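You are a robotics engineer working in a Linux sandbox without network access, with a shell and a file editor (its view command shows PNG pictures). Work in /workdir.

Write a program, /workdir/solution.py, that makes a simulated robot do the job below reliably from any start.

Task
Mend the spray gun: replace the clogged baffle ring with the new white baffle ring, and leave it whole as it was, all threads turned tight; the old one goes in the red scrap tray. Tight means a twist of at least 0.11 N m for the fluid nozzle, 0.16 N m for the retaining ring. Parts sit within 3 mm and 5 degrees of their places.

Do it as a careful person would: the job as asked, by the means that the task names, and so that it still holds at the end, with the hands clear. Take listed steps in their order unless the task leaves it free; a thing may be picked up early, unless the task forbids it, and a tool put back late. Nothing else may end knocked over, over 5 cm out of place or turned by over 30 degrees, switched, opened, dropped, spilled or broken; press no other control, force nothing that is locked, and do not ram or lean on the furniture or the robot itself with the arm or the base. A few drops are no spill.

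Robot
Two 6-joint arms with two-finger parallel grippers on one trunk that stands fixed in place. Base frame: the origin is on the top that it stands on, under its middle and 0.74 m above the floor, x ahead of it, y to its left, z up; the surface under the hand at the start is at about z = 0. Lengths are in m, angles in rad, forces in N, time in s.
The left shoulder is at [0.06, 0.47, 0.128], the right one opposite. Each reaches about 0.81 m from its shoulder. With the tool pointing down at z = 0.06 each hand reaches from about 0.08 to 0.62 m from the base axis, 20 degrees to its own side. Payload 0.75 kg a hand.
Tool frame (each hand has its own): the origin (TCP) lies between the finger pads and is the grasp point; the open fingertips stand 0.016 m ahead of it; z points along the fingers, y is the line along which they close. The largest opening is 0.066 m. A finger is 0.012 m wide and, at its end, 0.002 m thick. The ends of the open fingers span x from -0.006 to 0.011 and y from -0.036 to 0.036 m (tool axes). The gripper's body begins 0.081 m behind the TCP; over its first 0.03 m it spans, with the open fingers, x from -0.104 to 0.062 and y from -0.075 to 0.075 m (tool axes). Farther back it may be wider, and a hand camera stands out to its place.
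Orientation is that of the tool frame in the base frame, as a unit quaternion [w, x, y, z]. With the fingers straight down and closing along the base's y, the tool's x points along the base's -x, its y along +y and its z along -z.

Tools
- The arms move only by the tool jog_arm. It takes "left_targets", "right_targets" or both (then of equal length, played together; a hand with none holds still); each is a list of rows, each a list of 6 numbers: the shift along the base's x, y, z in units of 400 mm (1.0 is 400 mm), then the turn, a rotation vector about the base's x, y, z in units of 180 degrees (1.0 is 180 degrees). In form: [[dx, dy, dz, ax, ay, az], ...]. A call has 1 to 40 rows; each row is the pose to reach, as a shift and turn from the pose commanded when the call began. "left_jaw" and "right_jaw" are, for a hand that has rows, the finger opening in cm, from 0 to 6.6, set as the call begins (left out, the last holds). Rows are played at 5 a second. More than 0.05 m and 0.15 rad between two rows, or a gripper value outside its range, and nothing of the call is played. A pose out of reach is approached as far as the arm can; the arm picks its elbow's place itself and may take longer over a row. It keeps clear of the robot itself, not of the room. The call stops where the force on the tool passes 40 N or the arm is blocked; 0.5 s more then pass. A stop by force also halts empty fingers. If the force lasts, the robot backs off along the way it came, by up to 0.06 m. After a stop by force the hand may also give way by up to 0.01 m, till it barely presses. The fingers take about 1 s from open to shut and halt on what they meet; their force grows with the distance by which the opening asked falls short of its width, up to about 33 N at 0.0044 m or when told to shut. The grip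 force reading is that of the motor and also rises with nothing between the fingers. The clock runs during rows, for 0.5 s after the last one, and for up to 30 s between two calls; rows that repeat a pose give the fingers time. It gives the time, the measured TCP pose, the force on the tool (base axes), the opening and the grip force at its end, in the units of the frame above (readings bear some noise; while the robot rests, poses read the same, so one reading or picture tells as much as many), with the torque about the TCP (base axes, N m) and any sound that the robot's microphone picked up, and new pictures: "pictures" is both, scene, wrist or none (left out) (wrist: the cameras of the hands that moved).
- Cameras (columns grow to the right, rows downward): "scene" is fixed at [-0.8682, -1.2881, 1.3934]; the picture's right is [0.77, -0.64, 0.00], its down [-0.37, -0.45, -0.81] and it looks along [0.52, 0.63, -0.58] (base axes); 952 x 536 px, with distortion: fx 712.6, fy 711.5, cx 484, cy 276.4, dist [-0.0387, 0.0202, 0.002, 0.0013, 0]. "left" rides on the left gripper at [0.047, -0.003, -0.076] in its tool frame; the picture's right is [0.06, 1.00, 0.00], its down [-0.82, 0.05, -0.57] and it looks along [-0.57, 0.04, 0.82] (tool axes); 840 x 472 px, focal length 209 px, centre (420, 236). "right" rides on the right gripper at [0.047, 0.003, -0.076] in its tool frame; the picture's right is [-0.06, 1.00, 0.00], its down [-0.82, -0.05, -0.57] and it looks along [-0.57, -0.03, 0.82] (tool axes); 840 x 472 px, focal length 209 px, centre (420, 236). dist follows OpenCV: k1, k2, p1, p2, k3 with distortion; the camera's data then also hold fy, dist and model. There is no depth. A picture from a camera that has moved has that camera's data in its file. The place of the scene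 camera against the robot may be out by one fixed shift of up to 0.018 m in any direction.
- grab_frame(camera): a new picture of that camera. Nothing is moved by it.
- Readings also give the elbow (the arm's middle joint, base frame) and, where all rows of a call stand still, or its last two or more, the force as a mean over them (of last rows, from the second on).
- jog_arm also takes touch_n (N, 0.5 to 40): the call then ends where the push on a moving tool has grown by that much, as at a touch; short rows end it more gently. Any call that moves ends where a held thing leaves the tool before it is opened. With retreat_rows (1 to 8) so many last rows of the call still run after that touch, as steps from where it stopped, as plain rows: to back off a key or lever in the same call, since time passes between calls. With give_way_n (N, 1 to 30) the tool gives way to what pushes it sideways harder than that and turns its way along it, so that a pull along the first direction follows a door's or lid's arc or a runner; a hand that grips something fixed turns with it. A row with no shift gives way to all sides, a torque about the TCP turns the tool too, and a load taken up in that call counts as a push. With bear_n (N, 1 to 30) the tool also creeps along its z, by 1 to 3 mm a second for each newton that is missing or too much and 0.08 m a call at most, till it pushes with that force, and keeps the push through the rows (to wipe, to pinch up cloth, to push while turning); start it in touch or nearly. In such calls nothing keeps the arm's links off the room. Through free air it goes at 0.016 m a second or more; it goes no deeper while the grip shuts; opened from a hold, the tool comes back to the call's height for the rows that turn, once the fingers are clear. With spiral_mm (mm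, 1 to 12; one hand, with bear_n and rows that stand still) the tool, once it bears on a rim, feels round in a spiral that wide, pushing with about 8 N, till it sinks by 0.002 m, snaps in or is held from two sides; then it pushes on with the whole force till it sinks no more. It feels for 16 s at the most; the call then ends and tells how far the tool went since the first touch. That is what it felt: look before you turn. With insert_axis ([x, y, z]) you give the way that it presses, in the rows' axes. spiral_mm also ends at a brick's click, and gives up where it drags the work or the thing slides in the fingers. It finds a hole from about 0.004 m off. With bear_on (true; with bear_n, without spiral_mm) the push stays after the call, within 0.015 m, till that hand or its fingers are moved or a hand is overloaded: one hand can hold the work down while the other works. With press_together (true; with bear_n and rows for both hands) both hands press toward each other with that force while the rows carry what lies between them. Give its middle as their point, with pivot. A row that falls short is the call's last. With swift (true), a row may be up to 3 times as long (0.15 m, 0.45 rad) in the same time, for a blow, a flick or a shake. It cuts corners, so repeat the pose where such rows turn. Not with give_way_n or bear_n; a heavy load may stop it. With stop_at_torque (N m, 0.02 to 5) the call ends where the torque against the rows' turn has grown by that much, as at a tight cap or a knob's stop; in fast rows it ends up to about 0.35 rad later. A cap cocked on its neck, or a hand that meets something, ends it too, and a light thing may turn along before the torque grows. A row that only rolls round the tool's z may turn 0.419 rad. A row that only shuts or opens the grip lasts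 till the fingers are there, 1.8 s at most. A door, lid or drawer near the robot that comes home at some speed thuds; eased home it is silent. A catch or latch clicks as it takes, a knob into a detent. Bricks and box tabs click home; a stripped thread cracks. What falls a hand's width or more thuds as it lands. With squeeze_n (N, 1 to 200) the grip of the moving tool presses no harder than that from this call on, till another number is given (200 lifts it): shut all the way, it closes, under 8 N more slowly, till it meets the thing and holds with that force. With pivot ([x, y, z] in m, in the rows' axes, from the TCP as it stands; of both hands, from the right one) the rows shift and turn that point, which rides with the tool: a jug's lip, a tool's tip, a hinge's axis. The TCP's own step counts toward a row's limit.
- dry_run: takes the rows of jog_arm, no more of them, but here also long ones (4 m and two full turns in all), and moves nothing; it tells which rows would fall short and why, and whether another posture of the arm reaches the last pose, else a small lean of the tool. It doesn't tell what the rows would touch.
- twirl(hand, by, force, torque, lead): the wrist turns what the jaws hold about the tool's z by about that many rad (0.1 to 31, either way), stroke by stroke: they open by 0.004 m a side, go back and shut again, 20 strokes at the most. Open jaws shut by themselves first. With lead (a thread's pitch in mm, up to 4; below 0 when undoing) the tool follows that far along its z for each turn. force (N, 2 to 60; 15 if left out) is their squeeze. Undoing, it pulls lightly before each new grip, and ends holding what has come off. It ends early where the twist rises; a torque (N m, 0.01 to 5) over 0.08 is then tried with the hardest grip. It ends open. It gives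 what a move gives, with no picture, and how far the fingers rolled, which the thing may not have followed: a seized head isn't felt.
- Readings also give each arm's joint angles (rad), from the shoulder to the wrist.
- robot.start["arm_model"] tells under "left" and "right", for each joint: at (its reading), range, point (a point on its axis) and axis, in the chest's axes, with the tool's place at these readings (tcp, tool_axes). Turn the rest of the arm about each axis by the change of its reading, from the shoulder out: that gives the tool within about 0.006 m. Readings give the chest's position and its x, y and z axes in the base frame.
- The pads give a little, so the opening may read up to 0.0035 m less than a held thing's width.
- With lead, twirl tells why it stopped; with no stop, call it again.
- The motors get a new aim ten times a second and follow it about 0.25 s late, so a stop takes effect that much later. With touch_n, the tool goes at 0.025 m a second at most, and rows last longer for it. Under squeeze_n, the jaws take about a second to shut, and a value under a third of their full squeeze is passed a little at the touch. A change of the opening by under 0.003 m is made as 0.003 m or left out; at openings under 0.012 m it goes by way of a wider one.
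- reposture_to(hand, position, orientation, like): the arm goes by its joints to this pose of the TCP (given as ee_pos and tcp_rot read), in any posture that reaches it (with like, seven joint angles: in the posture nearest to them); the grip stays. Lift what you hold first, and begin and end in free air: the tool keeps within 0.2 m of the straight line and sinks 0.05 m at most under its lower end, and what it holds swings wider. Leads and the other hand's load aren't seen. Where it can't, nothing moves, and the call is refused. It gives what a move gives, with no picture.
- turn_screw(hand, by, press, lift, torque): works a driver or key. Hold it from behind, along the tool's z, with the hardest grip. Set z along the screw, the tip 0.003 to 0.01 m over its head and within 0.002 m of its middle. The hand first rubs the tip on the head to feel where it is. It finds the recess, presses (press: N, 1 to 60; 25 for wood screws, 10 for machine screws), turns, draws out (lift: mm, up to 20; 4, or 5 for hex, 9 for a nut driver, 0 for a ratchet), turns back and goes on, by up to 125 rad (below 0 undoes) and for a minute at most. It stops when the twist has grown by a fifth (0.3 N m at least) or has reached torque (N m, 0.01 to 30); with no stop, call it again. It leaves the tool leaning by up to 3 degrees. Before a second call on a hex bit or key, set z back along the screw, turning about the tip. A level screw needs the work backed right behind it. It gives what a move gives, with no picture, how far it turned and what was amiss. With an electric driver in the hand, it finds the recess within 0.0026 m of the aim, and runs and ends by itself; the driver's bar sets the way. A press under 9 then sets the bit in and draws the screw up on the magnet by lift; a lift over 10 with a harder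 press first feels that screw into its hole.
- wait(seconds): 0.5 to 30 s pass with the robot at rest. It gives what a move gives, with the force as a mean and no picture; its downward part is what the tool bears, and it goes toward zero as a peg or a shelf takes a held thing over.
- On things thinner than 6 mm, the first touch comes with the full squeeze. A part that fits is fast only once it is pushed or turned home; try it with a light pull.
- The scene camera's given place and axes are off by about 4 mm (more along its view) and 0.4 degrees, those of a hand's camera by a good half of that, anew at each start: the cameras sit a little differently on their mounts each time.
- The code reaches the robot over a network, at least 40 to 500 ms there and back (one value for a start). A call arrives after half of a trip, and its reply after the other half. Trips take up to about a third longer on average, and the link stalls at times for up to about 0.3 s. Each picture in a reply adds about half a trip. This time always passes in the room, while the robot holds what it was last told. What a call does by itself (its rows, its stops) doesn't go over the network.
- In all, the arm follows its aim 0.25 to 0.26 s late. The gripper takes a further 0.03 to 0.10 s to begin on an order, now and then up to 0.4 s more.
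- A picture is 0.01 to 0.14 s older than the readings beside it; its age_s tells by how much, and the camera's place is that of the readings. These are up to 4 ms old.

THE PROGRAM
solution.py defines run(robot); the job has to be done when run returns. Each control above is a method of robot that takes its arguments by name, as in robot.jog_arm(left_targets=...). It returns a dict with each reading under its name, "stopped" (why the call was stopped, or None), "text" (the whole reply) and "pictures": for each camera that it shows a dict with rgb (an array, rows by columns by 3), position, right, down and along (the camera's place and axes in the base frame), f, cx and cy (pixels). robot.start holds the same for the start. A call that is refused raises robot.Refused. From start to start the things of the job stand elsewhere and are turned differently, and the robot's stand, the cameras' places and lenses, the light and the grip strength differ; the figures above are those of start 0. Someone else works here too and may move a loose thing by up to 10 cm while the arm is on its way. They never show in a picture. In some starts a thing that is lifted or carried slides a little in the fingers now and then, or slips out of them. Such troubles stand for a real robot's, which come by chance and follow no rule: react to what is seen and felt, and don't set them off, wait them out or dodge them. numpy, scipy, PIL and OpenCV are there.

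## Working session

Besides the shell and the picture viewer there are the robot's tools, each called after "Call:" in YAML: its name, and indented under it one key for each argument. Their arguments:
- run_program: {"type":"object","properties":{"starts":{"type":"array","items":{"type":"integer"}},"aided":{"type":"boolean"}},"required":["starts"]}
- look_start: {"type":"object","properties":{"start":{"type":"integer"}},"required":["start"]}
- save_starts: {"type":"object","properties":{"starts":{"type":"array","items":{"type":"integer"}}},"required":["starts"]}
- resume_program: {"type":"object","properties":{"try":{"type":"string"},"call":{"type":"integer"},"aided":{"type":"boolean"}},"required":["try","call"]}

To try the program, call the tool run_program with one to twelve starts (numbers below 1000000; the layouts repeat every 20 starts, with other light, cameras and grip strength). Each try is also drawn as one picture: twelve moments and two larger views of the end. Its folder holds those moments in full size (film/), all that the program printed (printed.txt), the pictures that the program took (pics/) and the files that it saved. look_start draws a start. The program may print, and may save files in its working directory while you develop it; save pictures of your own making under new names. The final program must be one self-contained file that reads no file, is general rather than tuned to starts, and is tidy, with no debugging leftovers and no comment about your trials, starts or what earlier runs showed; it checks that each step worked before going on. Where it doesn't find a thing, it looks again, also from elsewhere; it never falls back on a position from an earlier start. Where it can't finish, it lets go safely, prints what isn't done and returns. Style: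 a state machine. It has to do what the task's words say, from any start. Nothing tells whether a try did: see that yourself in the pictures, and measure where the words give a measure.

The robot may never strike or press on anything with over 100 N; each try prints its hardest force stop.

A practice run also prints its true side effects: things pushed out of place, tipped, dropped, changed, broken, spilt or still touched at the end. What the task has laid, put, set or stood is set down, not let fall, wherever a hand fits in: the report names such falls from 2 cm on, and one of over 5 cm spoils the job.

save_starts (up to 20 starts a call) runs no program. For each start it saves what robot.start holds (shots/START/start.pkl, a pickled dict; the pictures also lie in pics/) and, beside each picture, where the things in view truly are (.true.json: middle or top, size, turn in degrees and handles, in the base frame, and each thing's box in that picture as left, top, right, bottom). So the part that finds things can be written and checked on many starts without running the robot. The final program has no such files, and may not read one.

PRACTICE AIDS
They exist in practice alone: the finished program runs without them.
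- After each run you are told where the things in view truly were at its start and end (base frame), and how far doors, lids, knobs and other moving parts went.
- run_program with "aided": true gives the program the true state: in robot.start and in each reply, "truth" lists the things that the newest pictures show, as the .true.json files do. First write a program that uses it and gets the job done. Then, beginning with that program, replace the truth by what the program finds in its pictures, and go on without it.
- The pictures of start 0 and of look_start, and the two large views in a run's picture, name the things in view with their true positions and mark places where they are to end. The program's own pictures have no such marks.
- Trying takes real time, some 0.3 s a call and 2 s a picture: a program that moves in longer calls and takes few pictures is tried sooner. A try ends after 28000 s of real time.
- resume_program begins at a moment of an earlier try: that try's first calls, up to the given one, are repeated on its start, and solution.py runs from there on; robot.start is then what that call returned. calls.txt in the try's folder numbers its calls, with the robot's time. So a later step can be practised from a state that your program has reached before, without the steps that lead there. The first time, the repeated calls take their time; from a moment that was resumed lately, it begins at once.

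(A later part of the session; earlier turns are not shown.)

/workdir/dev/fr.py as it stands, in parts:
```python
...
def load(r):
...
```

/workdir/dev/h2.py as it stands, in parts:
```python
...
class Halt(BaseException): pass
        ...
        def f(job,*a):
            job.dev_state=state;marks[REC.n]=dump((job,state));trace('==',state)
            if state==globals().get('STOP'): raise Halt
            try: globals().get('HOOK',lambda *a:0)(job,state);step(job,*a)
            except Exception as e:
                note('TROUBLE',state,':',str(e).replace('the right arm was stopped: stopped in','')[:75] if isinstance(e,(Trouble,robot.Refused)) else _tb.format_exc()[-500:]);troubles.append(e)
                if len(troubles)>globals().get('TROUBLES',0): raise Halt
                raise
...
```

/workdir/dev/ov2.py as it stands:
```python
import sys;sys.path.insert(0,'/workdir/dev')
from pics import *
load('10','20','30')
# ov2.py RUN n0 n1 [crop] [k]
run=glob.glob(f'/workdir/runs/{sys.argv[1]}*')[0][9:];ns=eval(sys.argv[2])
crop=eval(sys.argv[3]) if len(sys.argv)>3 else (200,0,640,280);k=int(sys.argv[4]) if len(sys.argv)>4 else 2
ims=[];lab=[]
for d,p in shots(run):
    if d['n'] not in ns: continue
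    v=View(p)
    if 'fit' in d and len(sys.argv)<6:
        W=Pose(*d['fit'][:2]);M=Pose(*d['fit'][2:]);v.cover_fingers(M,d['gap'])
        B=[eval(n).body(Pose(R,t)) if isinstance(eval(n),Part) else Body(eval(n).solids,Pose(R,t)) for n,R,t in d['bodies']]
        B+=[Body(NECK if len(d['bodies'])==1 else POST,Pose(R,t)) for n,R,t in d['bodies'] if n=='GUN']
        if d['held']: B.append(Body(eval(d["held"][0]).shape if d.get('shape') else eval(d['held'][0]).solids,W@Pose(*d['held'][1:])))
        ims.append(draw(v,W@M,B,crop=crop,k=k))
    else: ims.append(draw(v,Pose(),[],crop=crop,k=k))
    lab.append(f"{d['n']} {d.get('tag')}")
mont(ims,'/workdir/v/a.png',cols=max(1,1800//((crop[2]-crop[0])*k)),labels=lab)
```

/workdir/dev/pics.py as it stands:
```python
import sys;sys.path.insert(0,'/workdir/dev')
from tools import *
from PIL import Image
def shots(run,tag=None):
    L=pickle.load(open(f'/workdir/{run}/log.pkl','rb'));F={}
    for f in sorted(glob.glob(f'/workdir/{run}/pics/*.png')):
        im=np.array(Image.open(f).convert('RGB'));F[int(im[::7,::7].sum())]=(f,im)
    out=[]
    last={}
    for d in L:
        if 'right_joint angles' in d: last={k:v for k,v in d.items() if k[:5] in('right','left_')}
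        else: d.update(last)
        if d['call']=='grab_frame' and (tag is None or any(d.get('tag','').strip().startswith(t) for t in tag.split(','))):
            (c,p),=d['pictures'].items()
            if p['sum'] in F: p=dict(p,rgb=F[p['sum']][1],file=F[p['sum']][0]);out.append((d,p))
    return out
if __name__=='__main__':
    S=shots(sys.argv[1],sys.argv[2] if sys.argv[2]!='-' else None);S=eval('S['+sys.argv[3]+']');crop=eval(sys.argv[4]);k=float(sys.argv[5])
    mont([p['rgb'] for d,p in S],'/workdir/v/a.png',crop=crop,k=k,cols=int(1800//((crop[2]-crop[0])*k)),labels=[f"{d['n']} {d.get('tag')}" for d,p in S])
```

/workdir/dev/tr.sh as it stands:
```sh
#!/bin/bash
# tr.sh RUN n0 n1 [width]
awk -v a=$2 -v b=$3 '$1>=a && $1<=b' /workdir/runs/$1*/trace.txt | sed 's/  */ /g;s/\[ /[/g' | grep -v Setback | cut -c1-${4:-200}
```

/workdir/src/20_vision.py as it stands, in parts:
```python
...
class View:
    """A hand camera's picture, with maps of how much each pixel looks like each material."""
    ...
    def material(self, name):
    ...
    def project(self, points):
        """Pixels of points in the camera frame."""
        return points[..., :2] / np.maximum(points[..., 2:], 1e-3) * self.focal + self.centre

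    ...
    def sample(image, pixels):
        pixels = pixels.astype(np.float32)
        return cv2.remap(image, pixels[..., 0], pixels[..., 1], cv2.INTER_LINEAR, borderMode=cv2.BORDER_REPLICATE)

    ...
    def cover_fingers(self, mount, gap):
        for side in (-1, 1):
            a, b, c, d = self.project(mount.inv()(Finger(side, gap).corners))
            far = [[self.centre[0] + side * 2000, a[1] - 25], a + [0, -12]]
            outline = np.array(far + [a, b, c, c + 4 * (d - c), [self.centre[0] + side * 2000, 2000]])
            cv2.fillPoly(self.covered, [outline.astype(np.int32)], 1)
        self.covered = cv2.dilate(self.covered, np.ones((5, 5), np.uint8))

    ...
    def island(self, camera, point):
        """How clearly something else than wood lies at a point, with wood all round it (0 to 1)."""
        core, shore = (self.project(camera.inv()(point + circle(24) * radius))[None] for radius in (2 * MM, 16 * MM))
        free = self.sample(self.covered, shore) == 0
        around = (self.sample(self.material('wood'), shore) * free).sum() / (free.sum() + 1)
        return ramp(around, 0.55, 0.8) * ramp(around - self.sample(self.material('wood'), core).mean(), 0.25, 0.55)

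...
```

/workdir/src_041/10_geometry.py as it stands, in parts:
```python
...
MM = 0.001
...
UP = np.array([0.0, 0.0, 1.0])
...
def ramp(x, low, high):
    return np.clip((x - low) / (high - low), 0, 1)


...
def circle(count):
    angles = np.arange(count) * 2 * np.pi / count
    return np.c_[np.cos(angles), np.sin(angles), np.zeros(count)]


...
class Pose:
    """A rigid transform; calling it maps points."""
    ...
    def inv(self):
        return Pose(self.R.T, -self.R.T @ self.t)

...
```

View /workdir/v/a.png

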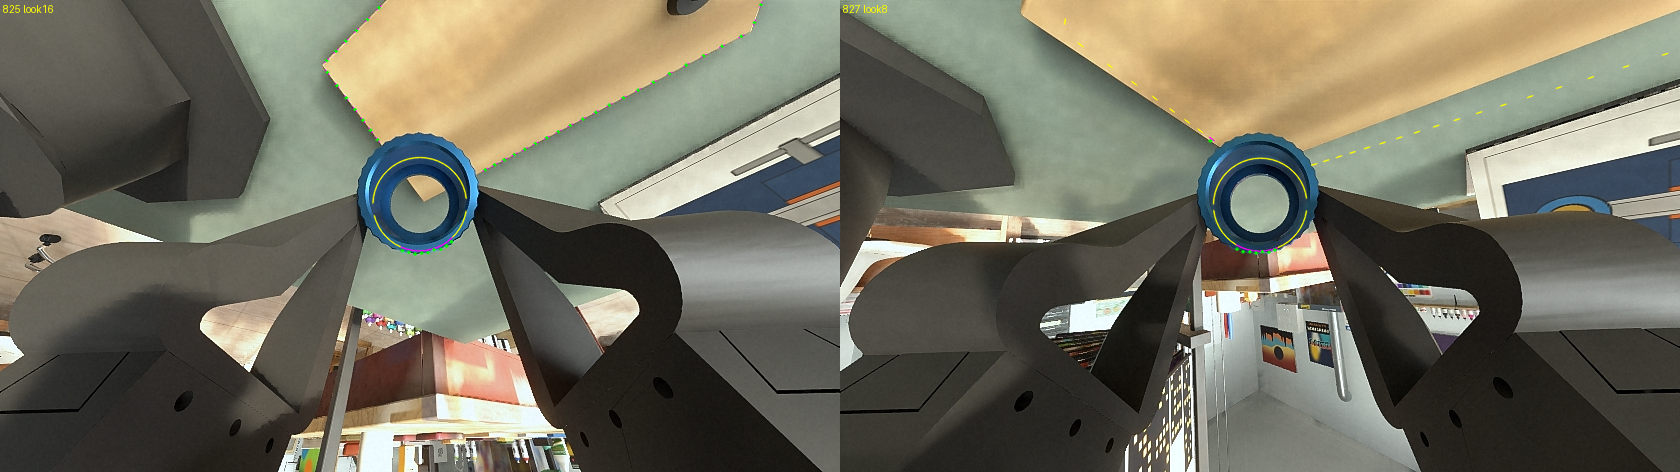

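```bash
cd /workdir && dev/tr.sh 046_start2008 440 552 210; cat dev/t10.py
```

```text
 443 r look3 rel[3.2 3.2 190. ] h-68 GUN45/66 NEC18/20 | held[0.4 0.2 168. ] tl[-0.1 0.5] in[3.2 -0.2 22.2] 56/101 true [226. -65.] z167 y165 t1
 447 r look3 rel[3. 3.2 190.6] h-68 GUN47/66 NEC16/19 | held[0.2 0.1 168.7] tl[-0.1 0.6] in[3.2 -0.2 22.1] 54/101 true [226. -65.] z168 y164 t1
 449 r look3 rel[2.1 3.2 188.4] h-68 GUN45/66 NEC16/18 | held[-0.6 0.2 166.4] tl[-0.2 0.4] in[3.2 -0.2 22.1] 54/101 true [226. -64.] z166 y164 t1
 450 MOVED fluid nozzle [-1. -2. -5.] tilt 2
 451 r look3 rel[3.5 3. 183.8] h-68 GUN44/66 NEC15/20 | held[1.2 -0.2 162. ] tl[-1.4 0.7] in[3.3 -0.2 21.9] 56/101 true [225. -66.] z161 y164 t2
 452 MOVED fluid nozzle [1. 1. -5.] tilt 1
 453 r look3 rel[2.9 3.1 178.3] h-68 GUN46/64 NEC14/18 | held[0.1 -0.1 156.6] tl[0.1 0.7] in[3.3 -0.2 21.8] 52/101 true [226. -64.] z156 y164 t1
 454 MOVED fluid nozzle [-3. 2. -2.] tilt 14
 455 r look3 rel[2.8 2.9 174.6] h-69 GUN44/64 NEC15/17 | held[0.3 -0. 152.3] tl[-0.6 0.5] in[3. -0.2 22.4] 60/101 true [226. -64.] z152 y164 t2
 457 r look3 rel[2.7 2.9 173.8] h-68 GUN45/64 NEC16/16 | held[0.4 0. 151.3] tl[-0.7 0.7] in[2.9 -0.1 22.6] 67/101 true [226. -64.] z151 y164 t2
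 457 stir 1.0
 458 MOVED fluid nozzle [5. -5. -4.] tilt 0
 459 r look3 rel[3.1 2.8 171.2] h-69 GUN46/64 NEC14/17 | held[0.4 0.2 149.2] tl[-0.4 -0.5] in[3. -0.1 22. ] 56/101 true [226. -65.] z149 y163 t2
 461 r look3 rel[3. 2.9 168.6] h-69 GUN47/63 NEC12/15 | held[0.5 0.3 146.7] tl[-1.3 -0.9] in[2.9 -0.2 21.9] 54/101 true [226. -65.] z146 y164 t2
 463 r look3 rel[3.3 2.7 167.2] h-69 GUN45/65 NEC6/8 | held[0.2 0.1 144.9] tl[1.3 -0. ] in[3. -0.2 22.4] 51/101 true [226. -64.] z145 y164 t1
 465 r look8 True rel[2.5 2.4 166.9] h-69 GUN46/65 NEC6/16 NEW63/100 | ring[-0.1 -0. 144.3] y-0.3 true [226. -65.] z145 y163 t0
 465 == align the new baffle
 466 r look8 True rel[2.5 2.3 166.9] h-69 GUN45/65 NEC6/16 NEW63/100 | ring[-0. -0.1 144.2] y-0.3 true [226. -65.] z145 y163 t0
 466 == fit the nozzle
 470 r sight parts board True [223.6 -277.5] -80 err[-3.5 -1.4 -0. 0. 0. -1. ] rel[-69.2 2.9 199.3] h28 
 473 r look16 True rel[-69.3 0.4 87.9] h31 BOA51/51 NOZ18/62 | nozzle[-71.3 8.8 8. ]
 475 r look8 True rel[-72.1 11.8 49.8] h31 BOA33/33 NOZ22/59 | nozzle[-72.3 16.4 7.8]
 477 r look8 True rel[-73.6 19. 35.6] h30 BOA28/28 NOZ21/58 | nozzle[-72.2 16.3 7.7]
 483 r look8 True rel[-73.2 19.1 27.5] h30 BOA24/24 NOZ20/58 | nozzle[-72.2 16.2 7.7]
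 484 grip fluid nozzle 16.7
 487 MOVED brass air cap [-13. -132. -15.] tilt 97
 487 MOVED retaining ring [5. -130. -11.] tilt 180
 487 MOVED gun parts board [31. 21. -5.] tilt 0
 487 TROUBLE fit the nozzle : row 7 (right hand): the held thing left the tool; the commanded pose is no
 493 == fit the nozzle
 497 r sight spray gun True [218.6 -60.4] -111 err[-3.3 -2.3 -0.1 0. 0. -0.8] rel[-3.3 0.3 200.9] h165 
 502 r spot fluid nozzle True [284.7 -187.3 8. ] t0 a0 rel[226.4 -203.7 100.7] h-0 NOZ17/34
 507 r spot fluid nozzle True [281.6 -181.5 8. ] t0 a0 rel[284.5 -186.5 100.4] h90 NOZ9/59
 513 r look16 True rel[289.7 -173.3 87.1] h45 NOZ43/52 | nozzle[280.3 -180.8 -0. ]
 515 r look8 True rel[284.3 -176.4 37.6] h45 NOZ32/61 | nozzle[286.5 -176.4 0. ]
 522 r look8 True rel[291.6 -170.8 29.9] h45 NOZ47/58 | nozzle[287. -175.7 0. ]
 529 r look8 True rel[292. -171.5 30.2] h45 NOZ41/59 | nozzle[287.6 -175.3 0.1]
 536 grip fluid nozzle 16.7
 539 MOVED gun parts board [-2. 0. 193.] tilt 10
 540 MOVED gun parts board [-59. -75. -18.] tilt 24
 541 MOVED gun parts board [0. -2. -38.] tilt 23
 542 r sight parts board False [223.6 -277.5] -80 err[-13.3 9.2 0. 0. 0. 4.2] rel[-16.7 -3.1 197.8] h45 | held[-18.6 -0.2 168.2] tl[7.2 -10.7] in[-3.7 -0.1 29.5] 26/45
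 543 MOVED gun parts board [-82. 182. 66.] tilt 23
 544 r sight parts board False [223.6 -277.5] -80 err[-13.3 9.2 0. 0. 0. 4.2] rel[-162.9 -16. 266.7] h0 | held[-161.5 -11.2 236.3] tl[-3.2 -14.9] in[-4.9 -0.3 30.4] 21/45
 545 MOVED gun parts board [0. -182. 5.] tilt 23
 546 SLIPPED fluid nozzle [0.226, -0.065, 0.172] tilt 0
 546 r sight parts board False [223.6 -277.5] -80 err[-13.3 9.2 0. 0. 0. 4.2] rel[14.7 -47.9 271.3] h-0 | held[15.6 -43.3 241.2] tl[-2.3 -14.5] in[-4.5 -0.2 30.1] 21/44 true [226. -65.] z158 y94 t0
 547 MOVED gun parts board [136. 101. -3.] tilt 22
 548 r sight parts board False [223.6 -277.5] -80 err[-13.3 9.2 0. 0. 0. 4.2] rel[-58.9 108.4 267.5] h-0 | held[-57.9 112.4 237.7] tl[-2.6 -14. ] in[-4.3 -0.2 29.8] 20/44
 549 MOVED gun parts board [-53. 159. 3.] tilt 24
 550 r sight parts board False [223.6 -277.5] -80 err[-13.3 9.2 0. 0. 0. 4.2] rel[-279.1 24.6 266.6] h60 | held[-282.1 27.4 236.6] tl[10.4 -8.9] in[-4.4 -0.1 30. ] 24/44
 551 MOVED gun parts board [90. -245. 11.] tilt 22
 552 SLIPPED fluid nozzle [0.226, -0.065, 0.172] tilt 0
 552 r sight parts board False [223.6 -277.5] -80 err[-13.3 9.2 0. 0. 0. 4.2] rel[-22.3 31.4 270.4] h90 | held[-26.3 32.4 241. ] tl[14.4 -2.8] in[-3.9 -0.2 29.4] 26/44 true [226. -65.] z158 y94 t0
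# t10.py RUN PART n_look... : offline perched test (uses the pictures of the looks)
import sys;sys.path.insert(0,'/workdir/dev')
from pics import *
import time
G=globals()
for f in sorted(glob.glob('/workdir/src/[1-6]*'))+['/workdir/dev/h2.py']: exec(open(f).read(),G)
run_=glob.glob(f'/workdir/runs/{sys.argv[1]}*')[0][9:]
S=[(d,p) for d,p in shots(run_) if 'fit' in d and d['n'] in map(int,sys.argv[3:])]
class Fake:
    n=0;truth={};pic={}
REC=Fake()
marks=pickle.load(open(f'/workdir/{run_}/marks.pkl','rb'))
job,_=undump(marks[max(k for k in marks if k<=S[0][0]['n'])])
part=eval(sys.argv[2]);sh=[]
for d,p in S:
    v=View(p);M=Pose(*d['fit'][2:]);v.cover_fingers(M,d['gap']);sh.append((v,Pose(*d['fit'][:2])@M))
    for n,R,t in d['bodies']:
        k=eval(n)
        if k is not part: job.bodies[k].pose=Pose(R,t)
job.places[part]=None
t0=time.process_time();B=sorted(job.hangings(sh,part),key=lambda b:.6*b.edges-b.support);body=B[0];m=[f'{b.support:.0f}/{b.edges:.0f} t{b.pose.tilt/DEG:.0f}' for b in B[:4]];P=body.pose
t=[t for t in S[-1][0]['truth'] if t['name']==_TN.get(part.name,part.name)]
print(m,(P([0,0,part.height/2])-job.bodies[GUN].pose.t)/MM,P.tilt/DEG,np.arctan2(P.R[1,2],P.R[0,2])/DEG,time.process_time()-t0,t)
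ims=[]
for v,c in sh:
    u=v.project(c.inv()(P(part.middle))).astype(int);ims.append(draw(v,c,[body],crop=(u[0]-70,u[1]-70,u[0]+70,u[1]+70),k=4))
mont(ims,'/workdir/v/a.png',cols=3)
```

```bash
cd /workdir && python3 dev/t14.py | cut -c1-120
```

```text
90old 27 az err [10. 14. 44.] >25: 3
90odd 27 az err [2. 4. 8.] >25: 0
90full 27 az err [ 3.  9. 14.] >25: 1
119 55 az err [ 3.  8. 20.] >25: 5
90old 0.25 0 0 [[40, 3, 1], [0, 16, 11], [3, 2, 50]] 20
90old 0.25 16 0 [[42, 2, 0], [0, 16, 11], [1, 3, 51]] 17
90old 0.25 16 -2 [[42, 2, 0], [0, 14, 13], [1, 1, 53]] 17
90old 0.25 16 4 [[41, 3, 0], [0, 21, 6], [1, 8, 46]] 18
90old 0.35 0 0 [[37, 7, 0], [0, 19, 8], [2, 4, 49]] 21
90old 0.35 16 0 [[42, 2, 0], [0, 19, 8], [1, 5, 49]] 16
90old 0.35 16 -2 [[42, 2, 0], [0, 16, 11], [1, 2, 52]] 16
90old 0.35 16 4 [[40, 4, 0], [0, 26, 1], [1, 10, 44]] 16
90full 0.25 0 0 [[39, 4, 1], [0, 19, 8], [3, 1, 51]] 17
90full 0.25 16 0 [[42, 2, 0], [0, 19, 8], [1, 2, 52]] 13
90full 0.25 16 -2 [[42, 1, 1], [0, 18, 9], [1, 0, 54]] 12
90full 0.25 16 4 [[42, 2, 0], [0, 25, 2], [1, 5, 49]] 10
90full 0.35 0 0 [[38, 4, 2], [0, 22, 5], [3, 3, 49]] 17
90full 0.35 16 0 [[42, 2, 0], [0, 22, 5], [1, 3, 51]] 11
90full 0.35 16 -2 [[42, 2, 0], [0, 19, 8], [1, 2, 52]] 13
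90full 0.35 16 4 [[41, 3, 0], [0, 25, 2], [1, 10, 44]] 16
90odd 0.25 0 0 [[41, 0, 3], [1, 9, 17], [3, 0, 52]] 24
90odd 0.25 16 0 [[42, 0, 2], [0, 10, 17], [1, 0, 54]] 20
90odd 0.25 16 -2 [[42, 0, 2], [0, 8, 19], [1, 0, 54]] 22
90odd 0.25 16 4 [[42, 2, 0], [0, 20, 7], [1, 1, 53]] 11
90odd 0.35 0 0 [[40, 2, 2], [1, 13, 13], [4, 0, 51]] 22
90odd 0.35 16 0 [[42, 1, 1], [0, 14, 13], [1, 0, 54]] 16
90odd 0.35 16 -2 [[42, 0, 2], [0, 8, 19], [1, 0, 54]] 22
90odd 0.35 16 4 [[42, 2, 0], [0, 20, 7], [1, 4, 50]] 14
```

```bash
cd /workdir && dev/tr.sh 046_start2010 808 850 200; python3 dev/ov2.py 046_start2010 '[811,815,821,822,848,849]' '(270,0,570,260)' 2
```

```text
 811 r spot white baffle ring True [234.8 -192.5 4.2] t0 a0 true [233. -205.] z-1 y-91 t15 rel[243.4 -153.1 248.1] h0 NEW9/47
 815 r spot white baffle ring True [234. -190.1 4.2] t0 a0 true [233. -205.] z-1 y-91 t15 rel[235.2 -193. 157.1] h90 NEW4/41
 821 r look16 False rel[235.3 -194.5 79.6] h90 NEW26/110 | ring[234. -190.1 0. ] y-1.6 true [233. -205.] z-1 y-91 t15
 822 r look16 False rel[235.3 -194.5 79.6] h90 NEW27/110 | ring[234. -190.1 0. ] y-1.6 true [233. -205.] z-1 y-91 t15
 822 TROUBLE fit the new baffle : the white baffle ring is not where it was
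 827 == fit the new baffle
 831 r sight spray gun True [240.2 -145.8] -109 err[-0. 0.8 -0. 0. 0. -1.3] rel[-1.3 1.6 205.7] h165 
 836 r spot white baffle ring True [233.6 -199.4 4.2] t0 a0 true [233. -205.] z-1 y-91 t15 rel[234.4 -190.1 160.4] h90 NEW2/6
 841 r spot white baffle ring True [233.3 -201.1 4.2] t0 a0 true [233. -205.] z-1 y-91 t15 rel[233.5 -239.3 98.5] h135 NEW1/4
 848 r look16 False rel[233.1 -207.3 77.5] h90 NEW40/110 | ring[233.3 -201.1 -0. ] y-2.7 true [233. -205.] z-1 y-91 t15
 849 r look16 False rel[233.1 -207.3 77.5] h90 NEW34/111 | ring[233.3 -201.1 -0. ] y-2.7 true [233. -205.] z-1 y-91 t15
 849 TROUBLE fit the new baffle : the white baffle ring is not where it was
```

View /workdir/v/a.png

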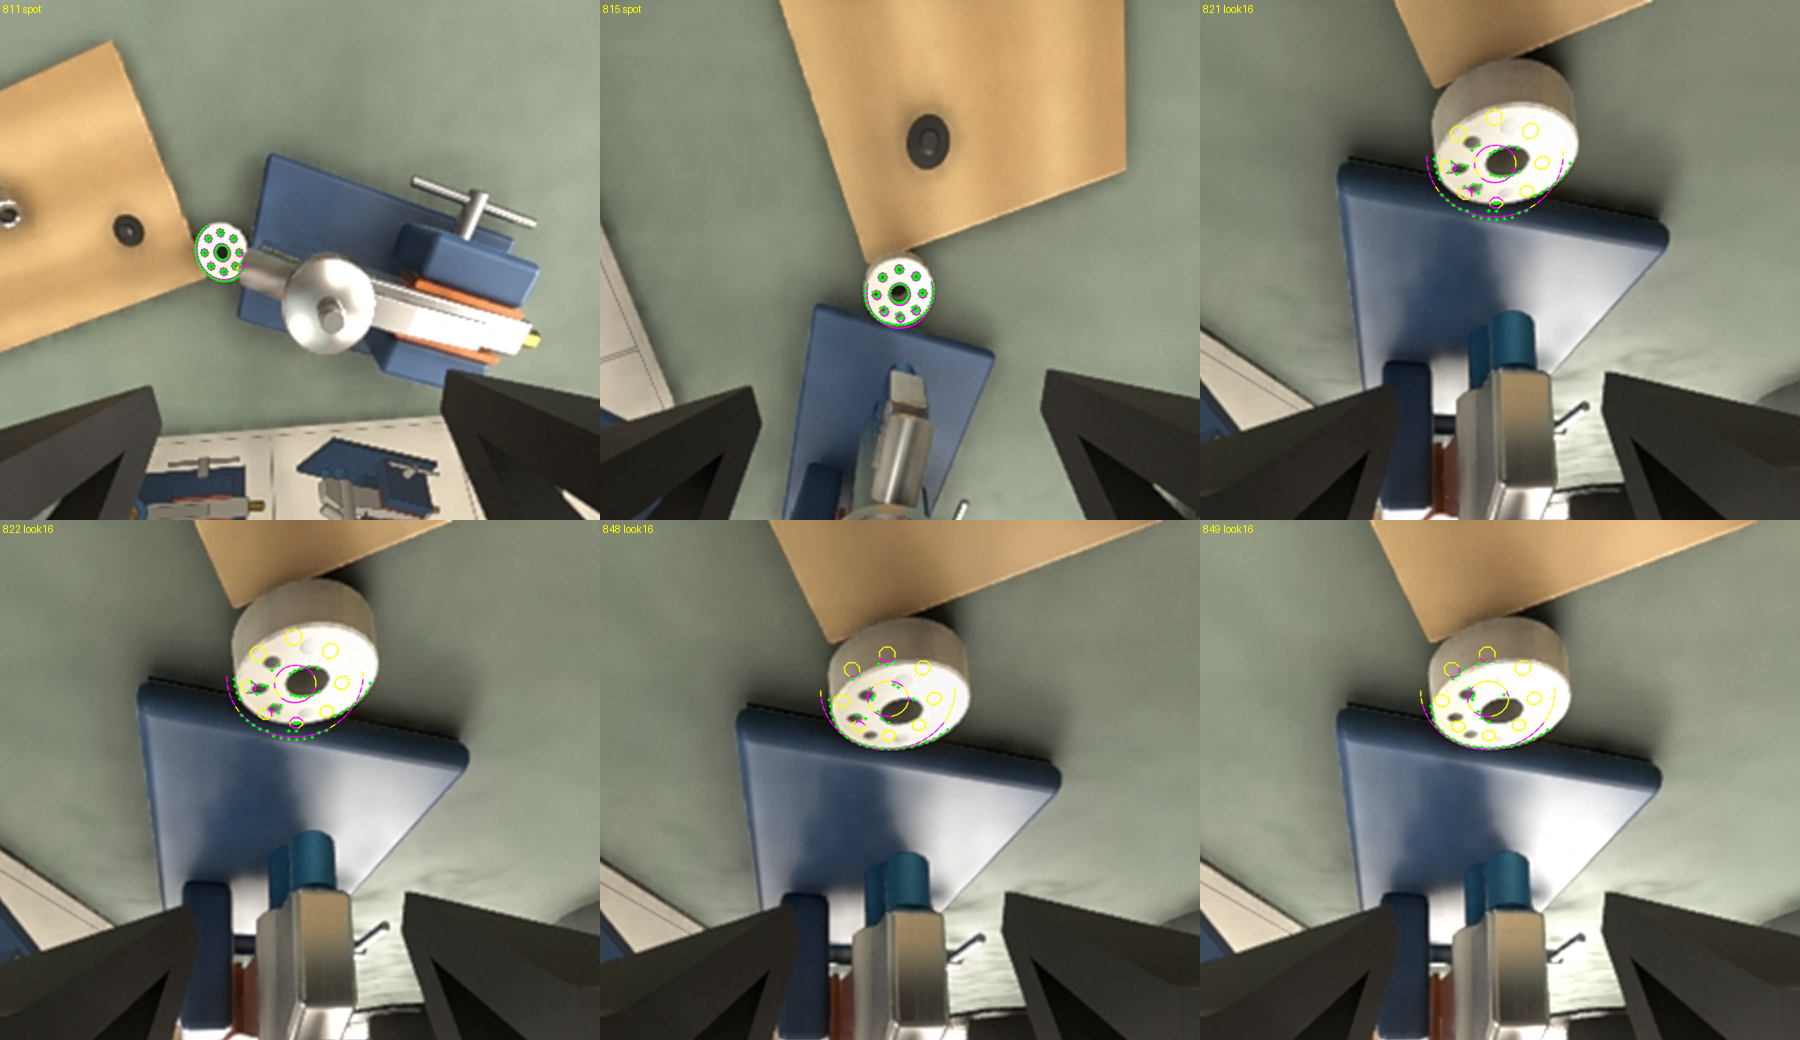

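```bash
cd /workdir && cat > dev/t16.py <<'EOF'
import sys;sys.path.insert(0,'/workdir/dev')
from pics import *
load('10','20','30')
from multiprocessing import Pool
def work(r):
    out=[]
    for d,p in shots(r[9:]):
        if 'fit' in d and d.get('focus')=='NOZZLE' and not d['held']:
            B={n:Pose(R,t) for n,R,t in d['bodies']}
            if 'BOARD' in B and 'NOZZLE' in B and B['NOZZLE'].tilt<.3:
                v=View(p);M=Pose(*d['fit'][2:]);v.cover_fingers(M,d['gap']);cam=Pose(*d['fit'][:2])@M;P=B['NOZZLE']
                def odd(P):
                    a,b=[v.sample(v.material('odd'),v.project(cam.inv()(P(UP*z_*MM)+circle(24)*r_*MM))[None]).mean() for z_,r_ in((21,2),(13,10))]
                    c=v.project(cam.inv()(P(UP*21*MM)+circle(24)*16*MM))[None];free=v.sample(v.covered,c)==0
                    return a,b,(v.sample(v.material('odd'),c)*free).sum()/(free.sum()+1)
                out.append((r[14:],d['n'],v.island(cam,P(UP*21*MM)),*odd(P)))
    return out
R=sum(Pool(2).map(work,sum([glob.glob(f'/workdir/runs/{r}*') for r in sys.argv[1:]],[])),[])
A=np.array([x[2:] for x in R]);np.set_printoptions(precision=2)
print(len(A));print(np.percentile(A,[2,10,25,50,75,90,98],axis=0))
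o=ramp(A[:,1],.25,.55)*ramp(-A[:,2],-.22,-.1);print('odd island',np.percentile(o,[2,10,25,50]))
o2=ramp(A[:,1],.25,.55)*ramp(-A[:,3],-.45,-.2);print('odd island2',np.percentile(o2,[2,10,25,50]))
for x,a,b in zip(R,o,o2):
    if x[2]<.5 or a<.3 or b<.3: print(x[:2],np.array(x[2:]),'%.2f %.2f'%(a,b))
EOF
python3 dev/t16.py 043 046_start200[0257] 046_start2019 | head -70
```

```text
60
[[1.   0.68 0.   0.  ]
 [1.   0.76 0.   0.  ]
 [1.   0.87 0.01 0.  ]
 [1.   0.95 0.03 0.  ]
 [1.   1.   0.09 0.  ]
 [1.   1.   0.11 0.01]
 [1.   1.   0.13 0.02]]
odd island [0.76 0.96 1.   1.  ]
odd island2 [1. 1. 1. 1.]
```

```bash
cd /workdir && python3 - <<'EOF'
import pickle,numpy as np
np.set_printoptions(precision=2,suppress=True)
R=pickle.load(open('v/noz.pkl','rb'))
ramp=lambda x,a,b:np.clip((x-a)/(b-a),0,1)
for T in (0,90,119):
    for z in (0,.008):
        A=np.array([max(x['out']['0'],key=lambda f:f[0]-.25*f[1])[5] for x in R if x['T']==T and abs(x['z']-z)<1e-4])
        if len(A): print(T,z,len(A),np.percentile(A,[10,50,90],axis=0).T.tolist().__repr__()[:0],np.percentile(A,[10,50,90],axis=0).T.round(2).tolist(),'island',np.percentile(ramp(A[:,0],.25,.55)*ramp(-A[:,1],-.22,-.1),[10,50,75,90]))
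for T in (0,90,119):
  for k in ('0','90full','90odd','119'):
    b=np.array([max(x['out'][k],key=lambda f:f[0]-.25*f[1])[:2] for x in R if x['T']==T]);print(T,k,np.percentile(b[:,0],[5,25,50,95]),np.percentile(b[:,0]/b[:,1],[5,25,50,95]))
EOF
```

```text
0 0.008 44  [[0.74, 0.96, 1.0], [0.01, 0.03, 0.13], [0.0, 0.0, 0.0]] island [0.71 1.   1.   1.  ]
90 0 21  [[0.77, 0.95, 1.0], [0.23, 0.32, 0.42], [0.02, 0.04, 0.15]] island [0. 0. 0. 0.]
90 0.008 6  [[0.48, 1.0, 1.0], [0.28, 0.3, 0.38], [0.04, 0.17, 0.18]] island [0. 0. 0. 0.]
119 0 30  [[0.15, 0.87, 1.0], [0.18, 0.29, 0.4], [0.0, 0.02, 0.1]] island [0.   0.   0.02 0.31]
119 0.008 25  [[0.61, 0.98, 1.0], [0.22, 0.33, 0.44], [0.0, 0.01, 0.11]] island [0.   0.   0.   0.02]
0 0 [13.97 25.68 31.28 45.55] [0.23 0.43 0.52 0.76]
0 90full [ 9.18 13.15 16.02 22.25] [0.22 0.3  0.37 0.53]
0 90odd [5.18 6.21 7.06 8.98] [0.14 0.17 0.18 0.26]
0 119 [13.31 14.95 18.38 29.25] [0.23 0.26 0.33 0.49]
90 0 [10.73 17.48 22.31 31.51] [0.18 0.29 0.37 0.5 ]
90 90full [18.44 22.54 26.82 36.55] [0.44 0.52 0.61 0.82]
90 90odd [13.42 16.37 19.05 25.82] [0.39 0.42 0.49 0.64]
90 119 [17.24 21.36 24.71 40.81] [0.31 0.37 0.46 0.64]
119 0 [12.37 19.3  22.29 29.33] [0.21 0.33 0.38 0.51]
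119 90full [13.95 17.1  18.71 26.04] [0.33 0.4  0.43 0.58]
119 90odd [ 5.15  8.67 12.83 18.01] [0.14 0.22 0.32 0.46]
119 119 [23.3  29.53 33.94 43.89] [0.4  0.49 0.55 0.74]
```

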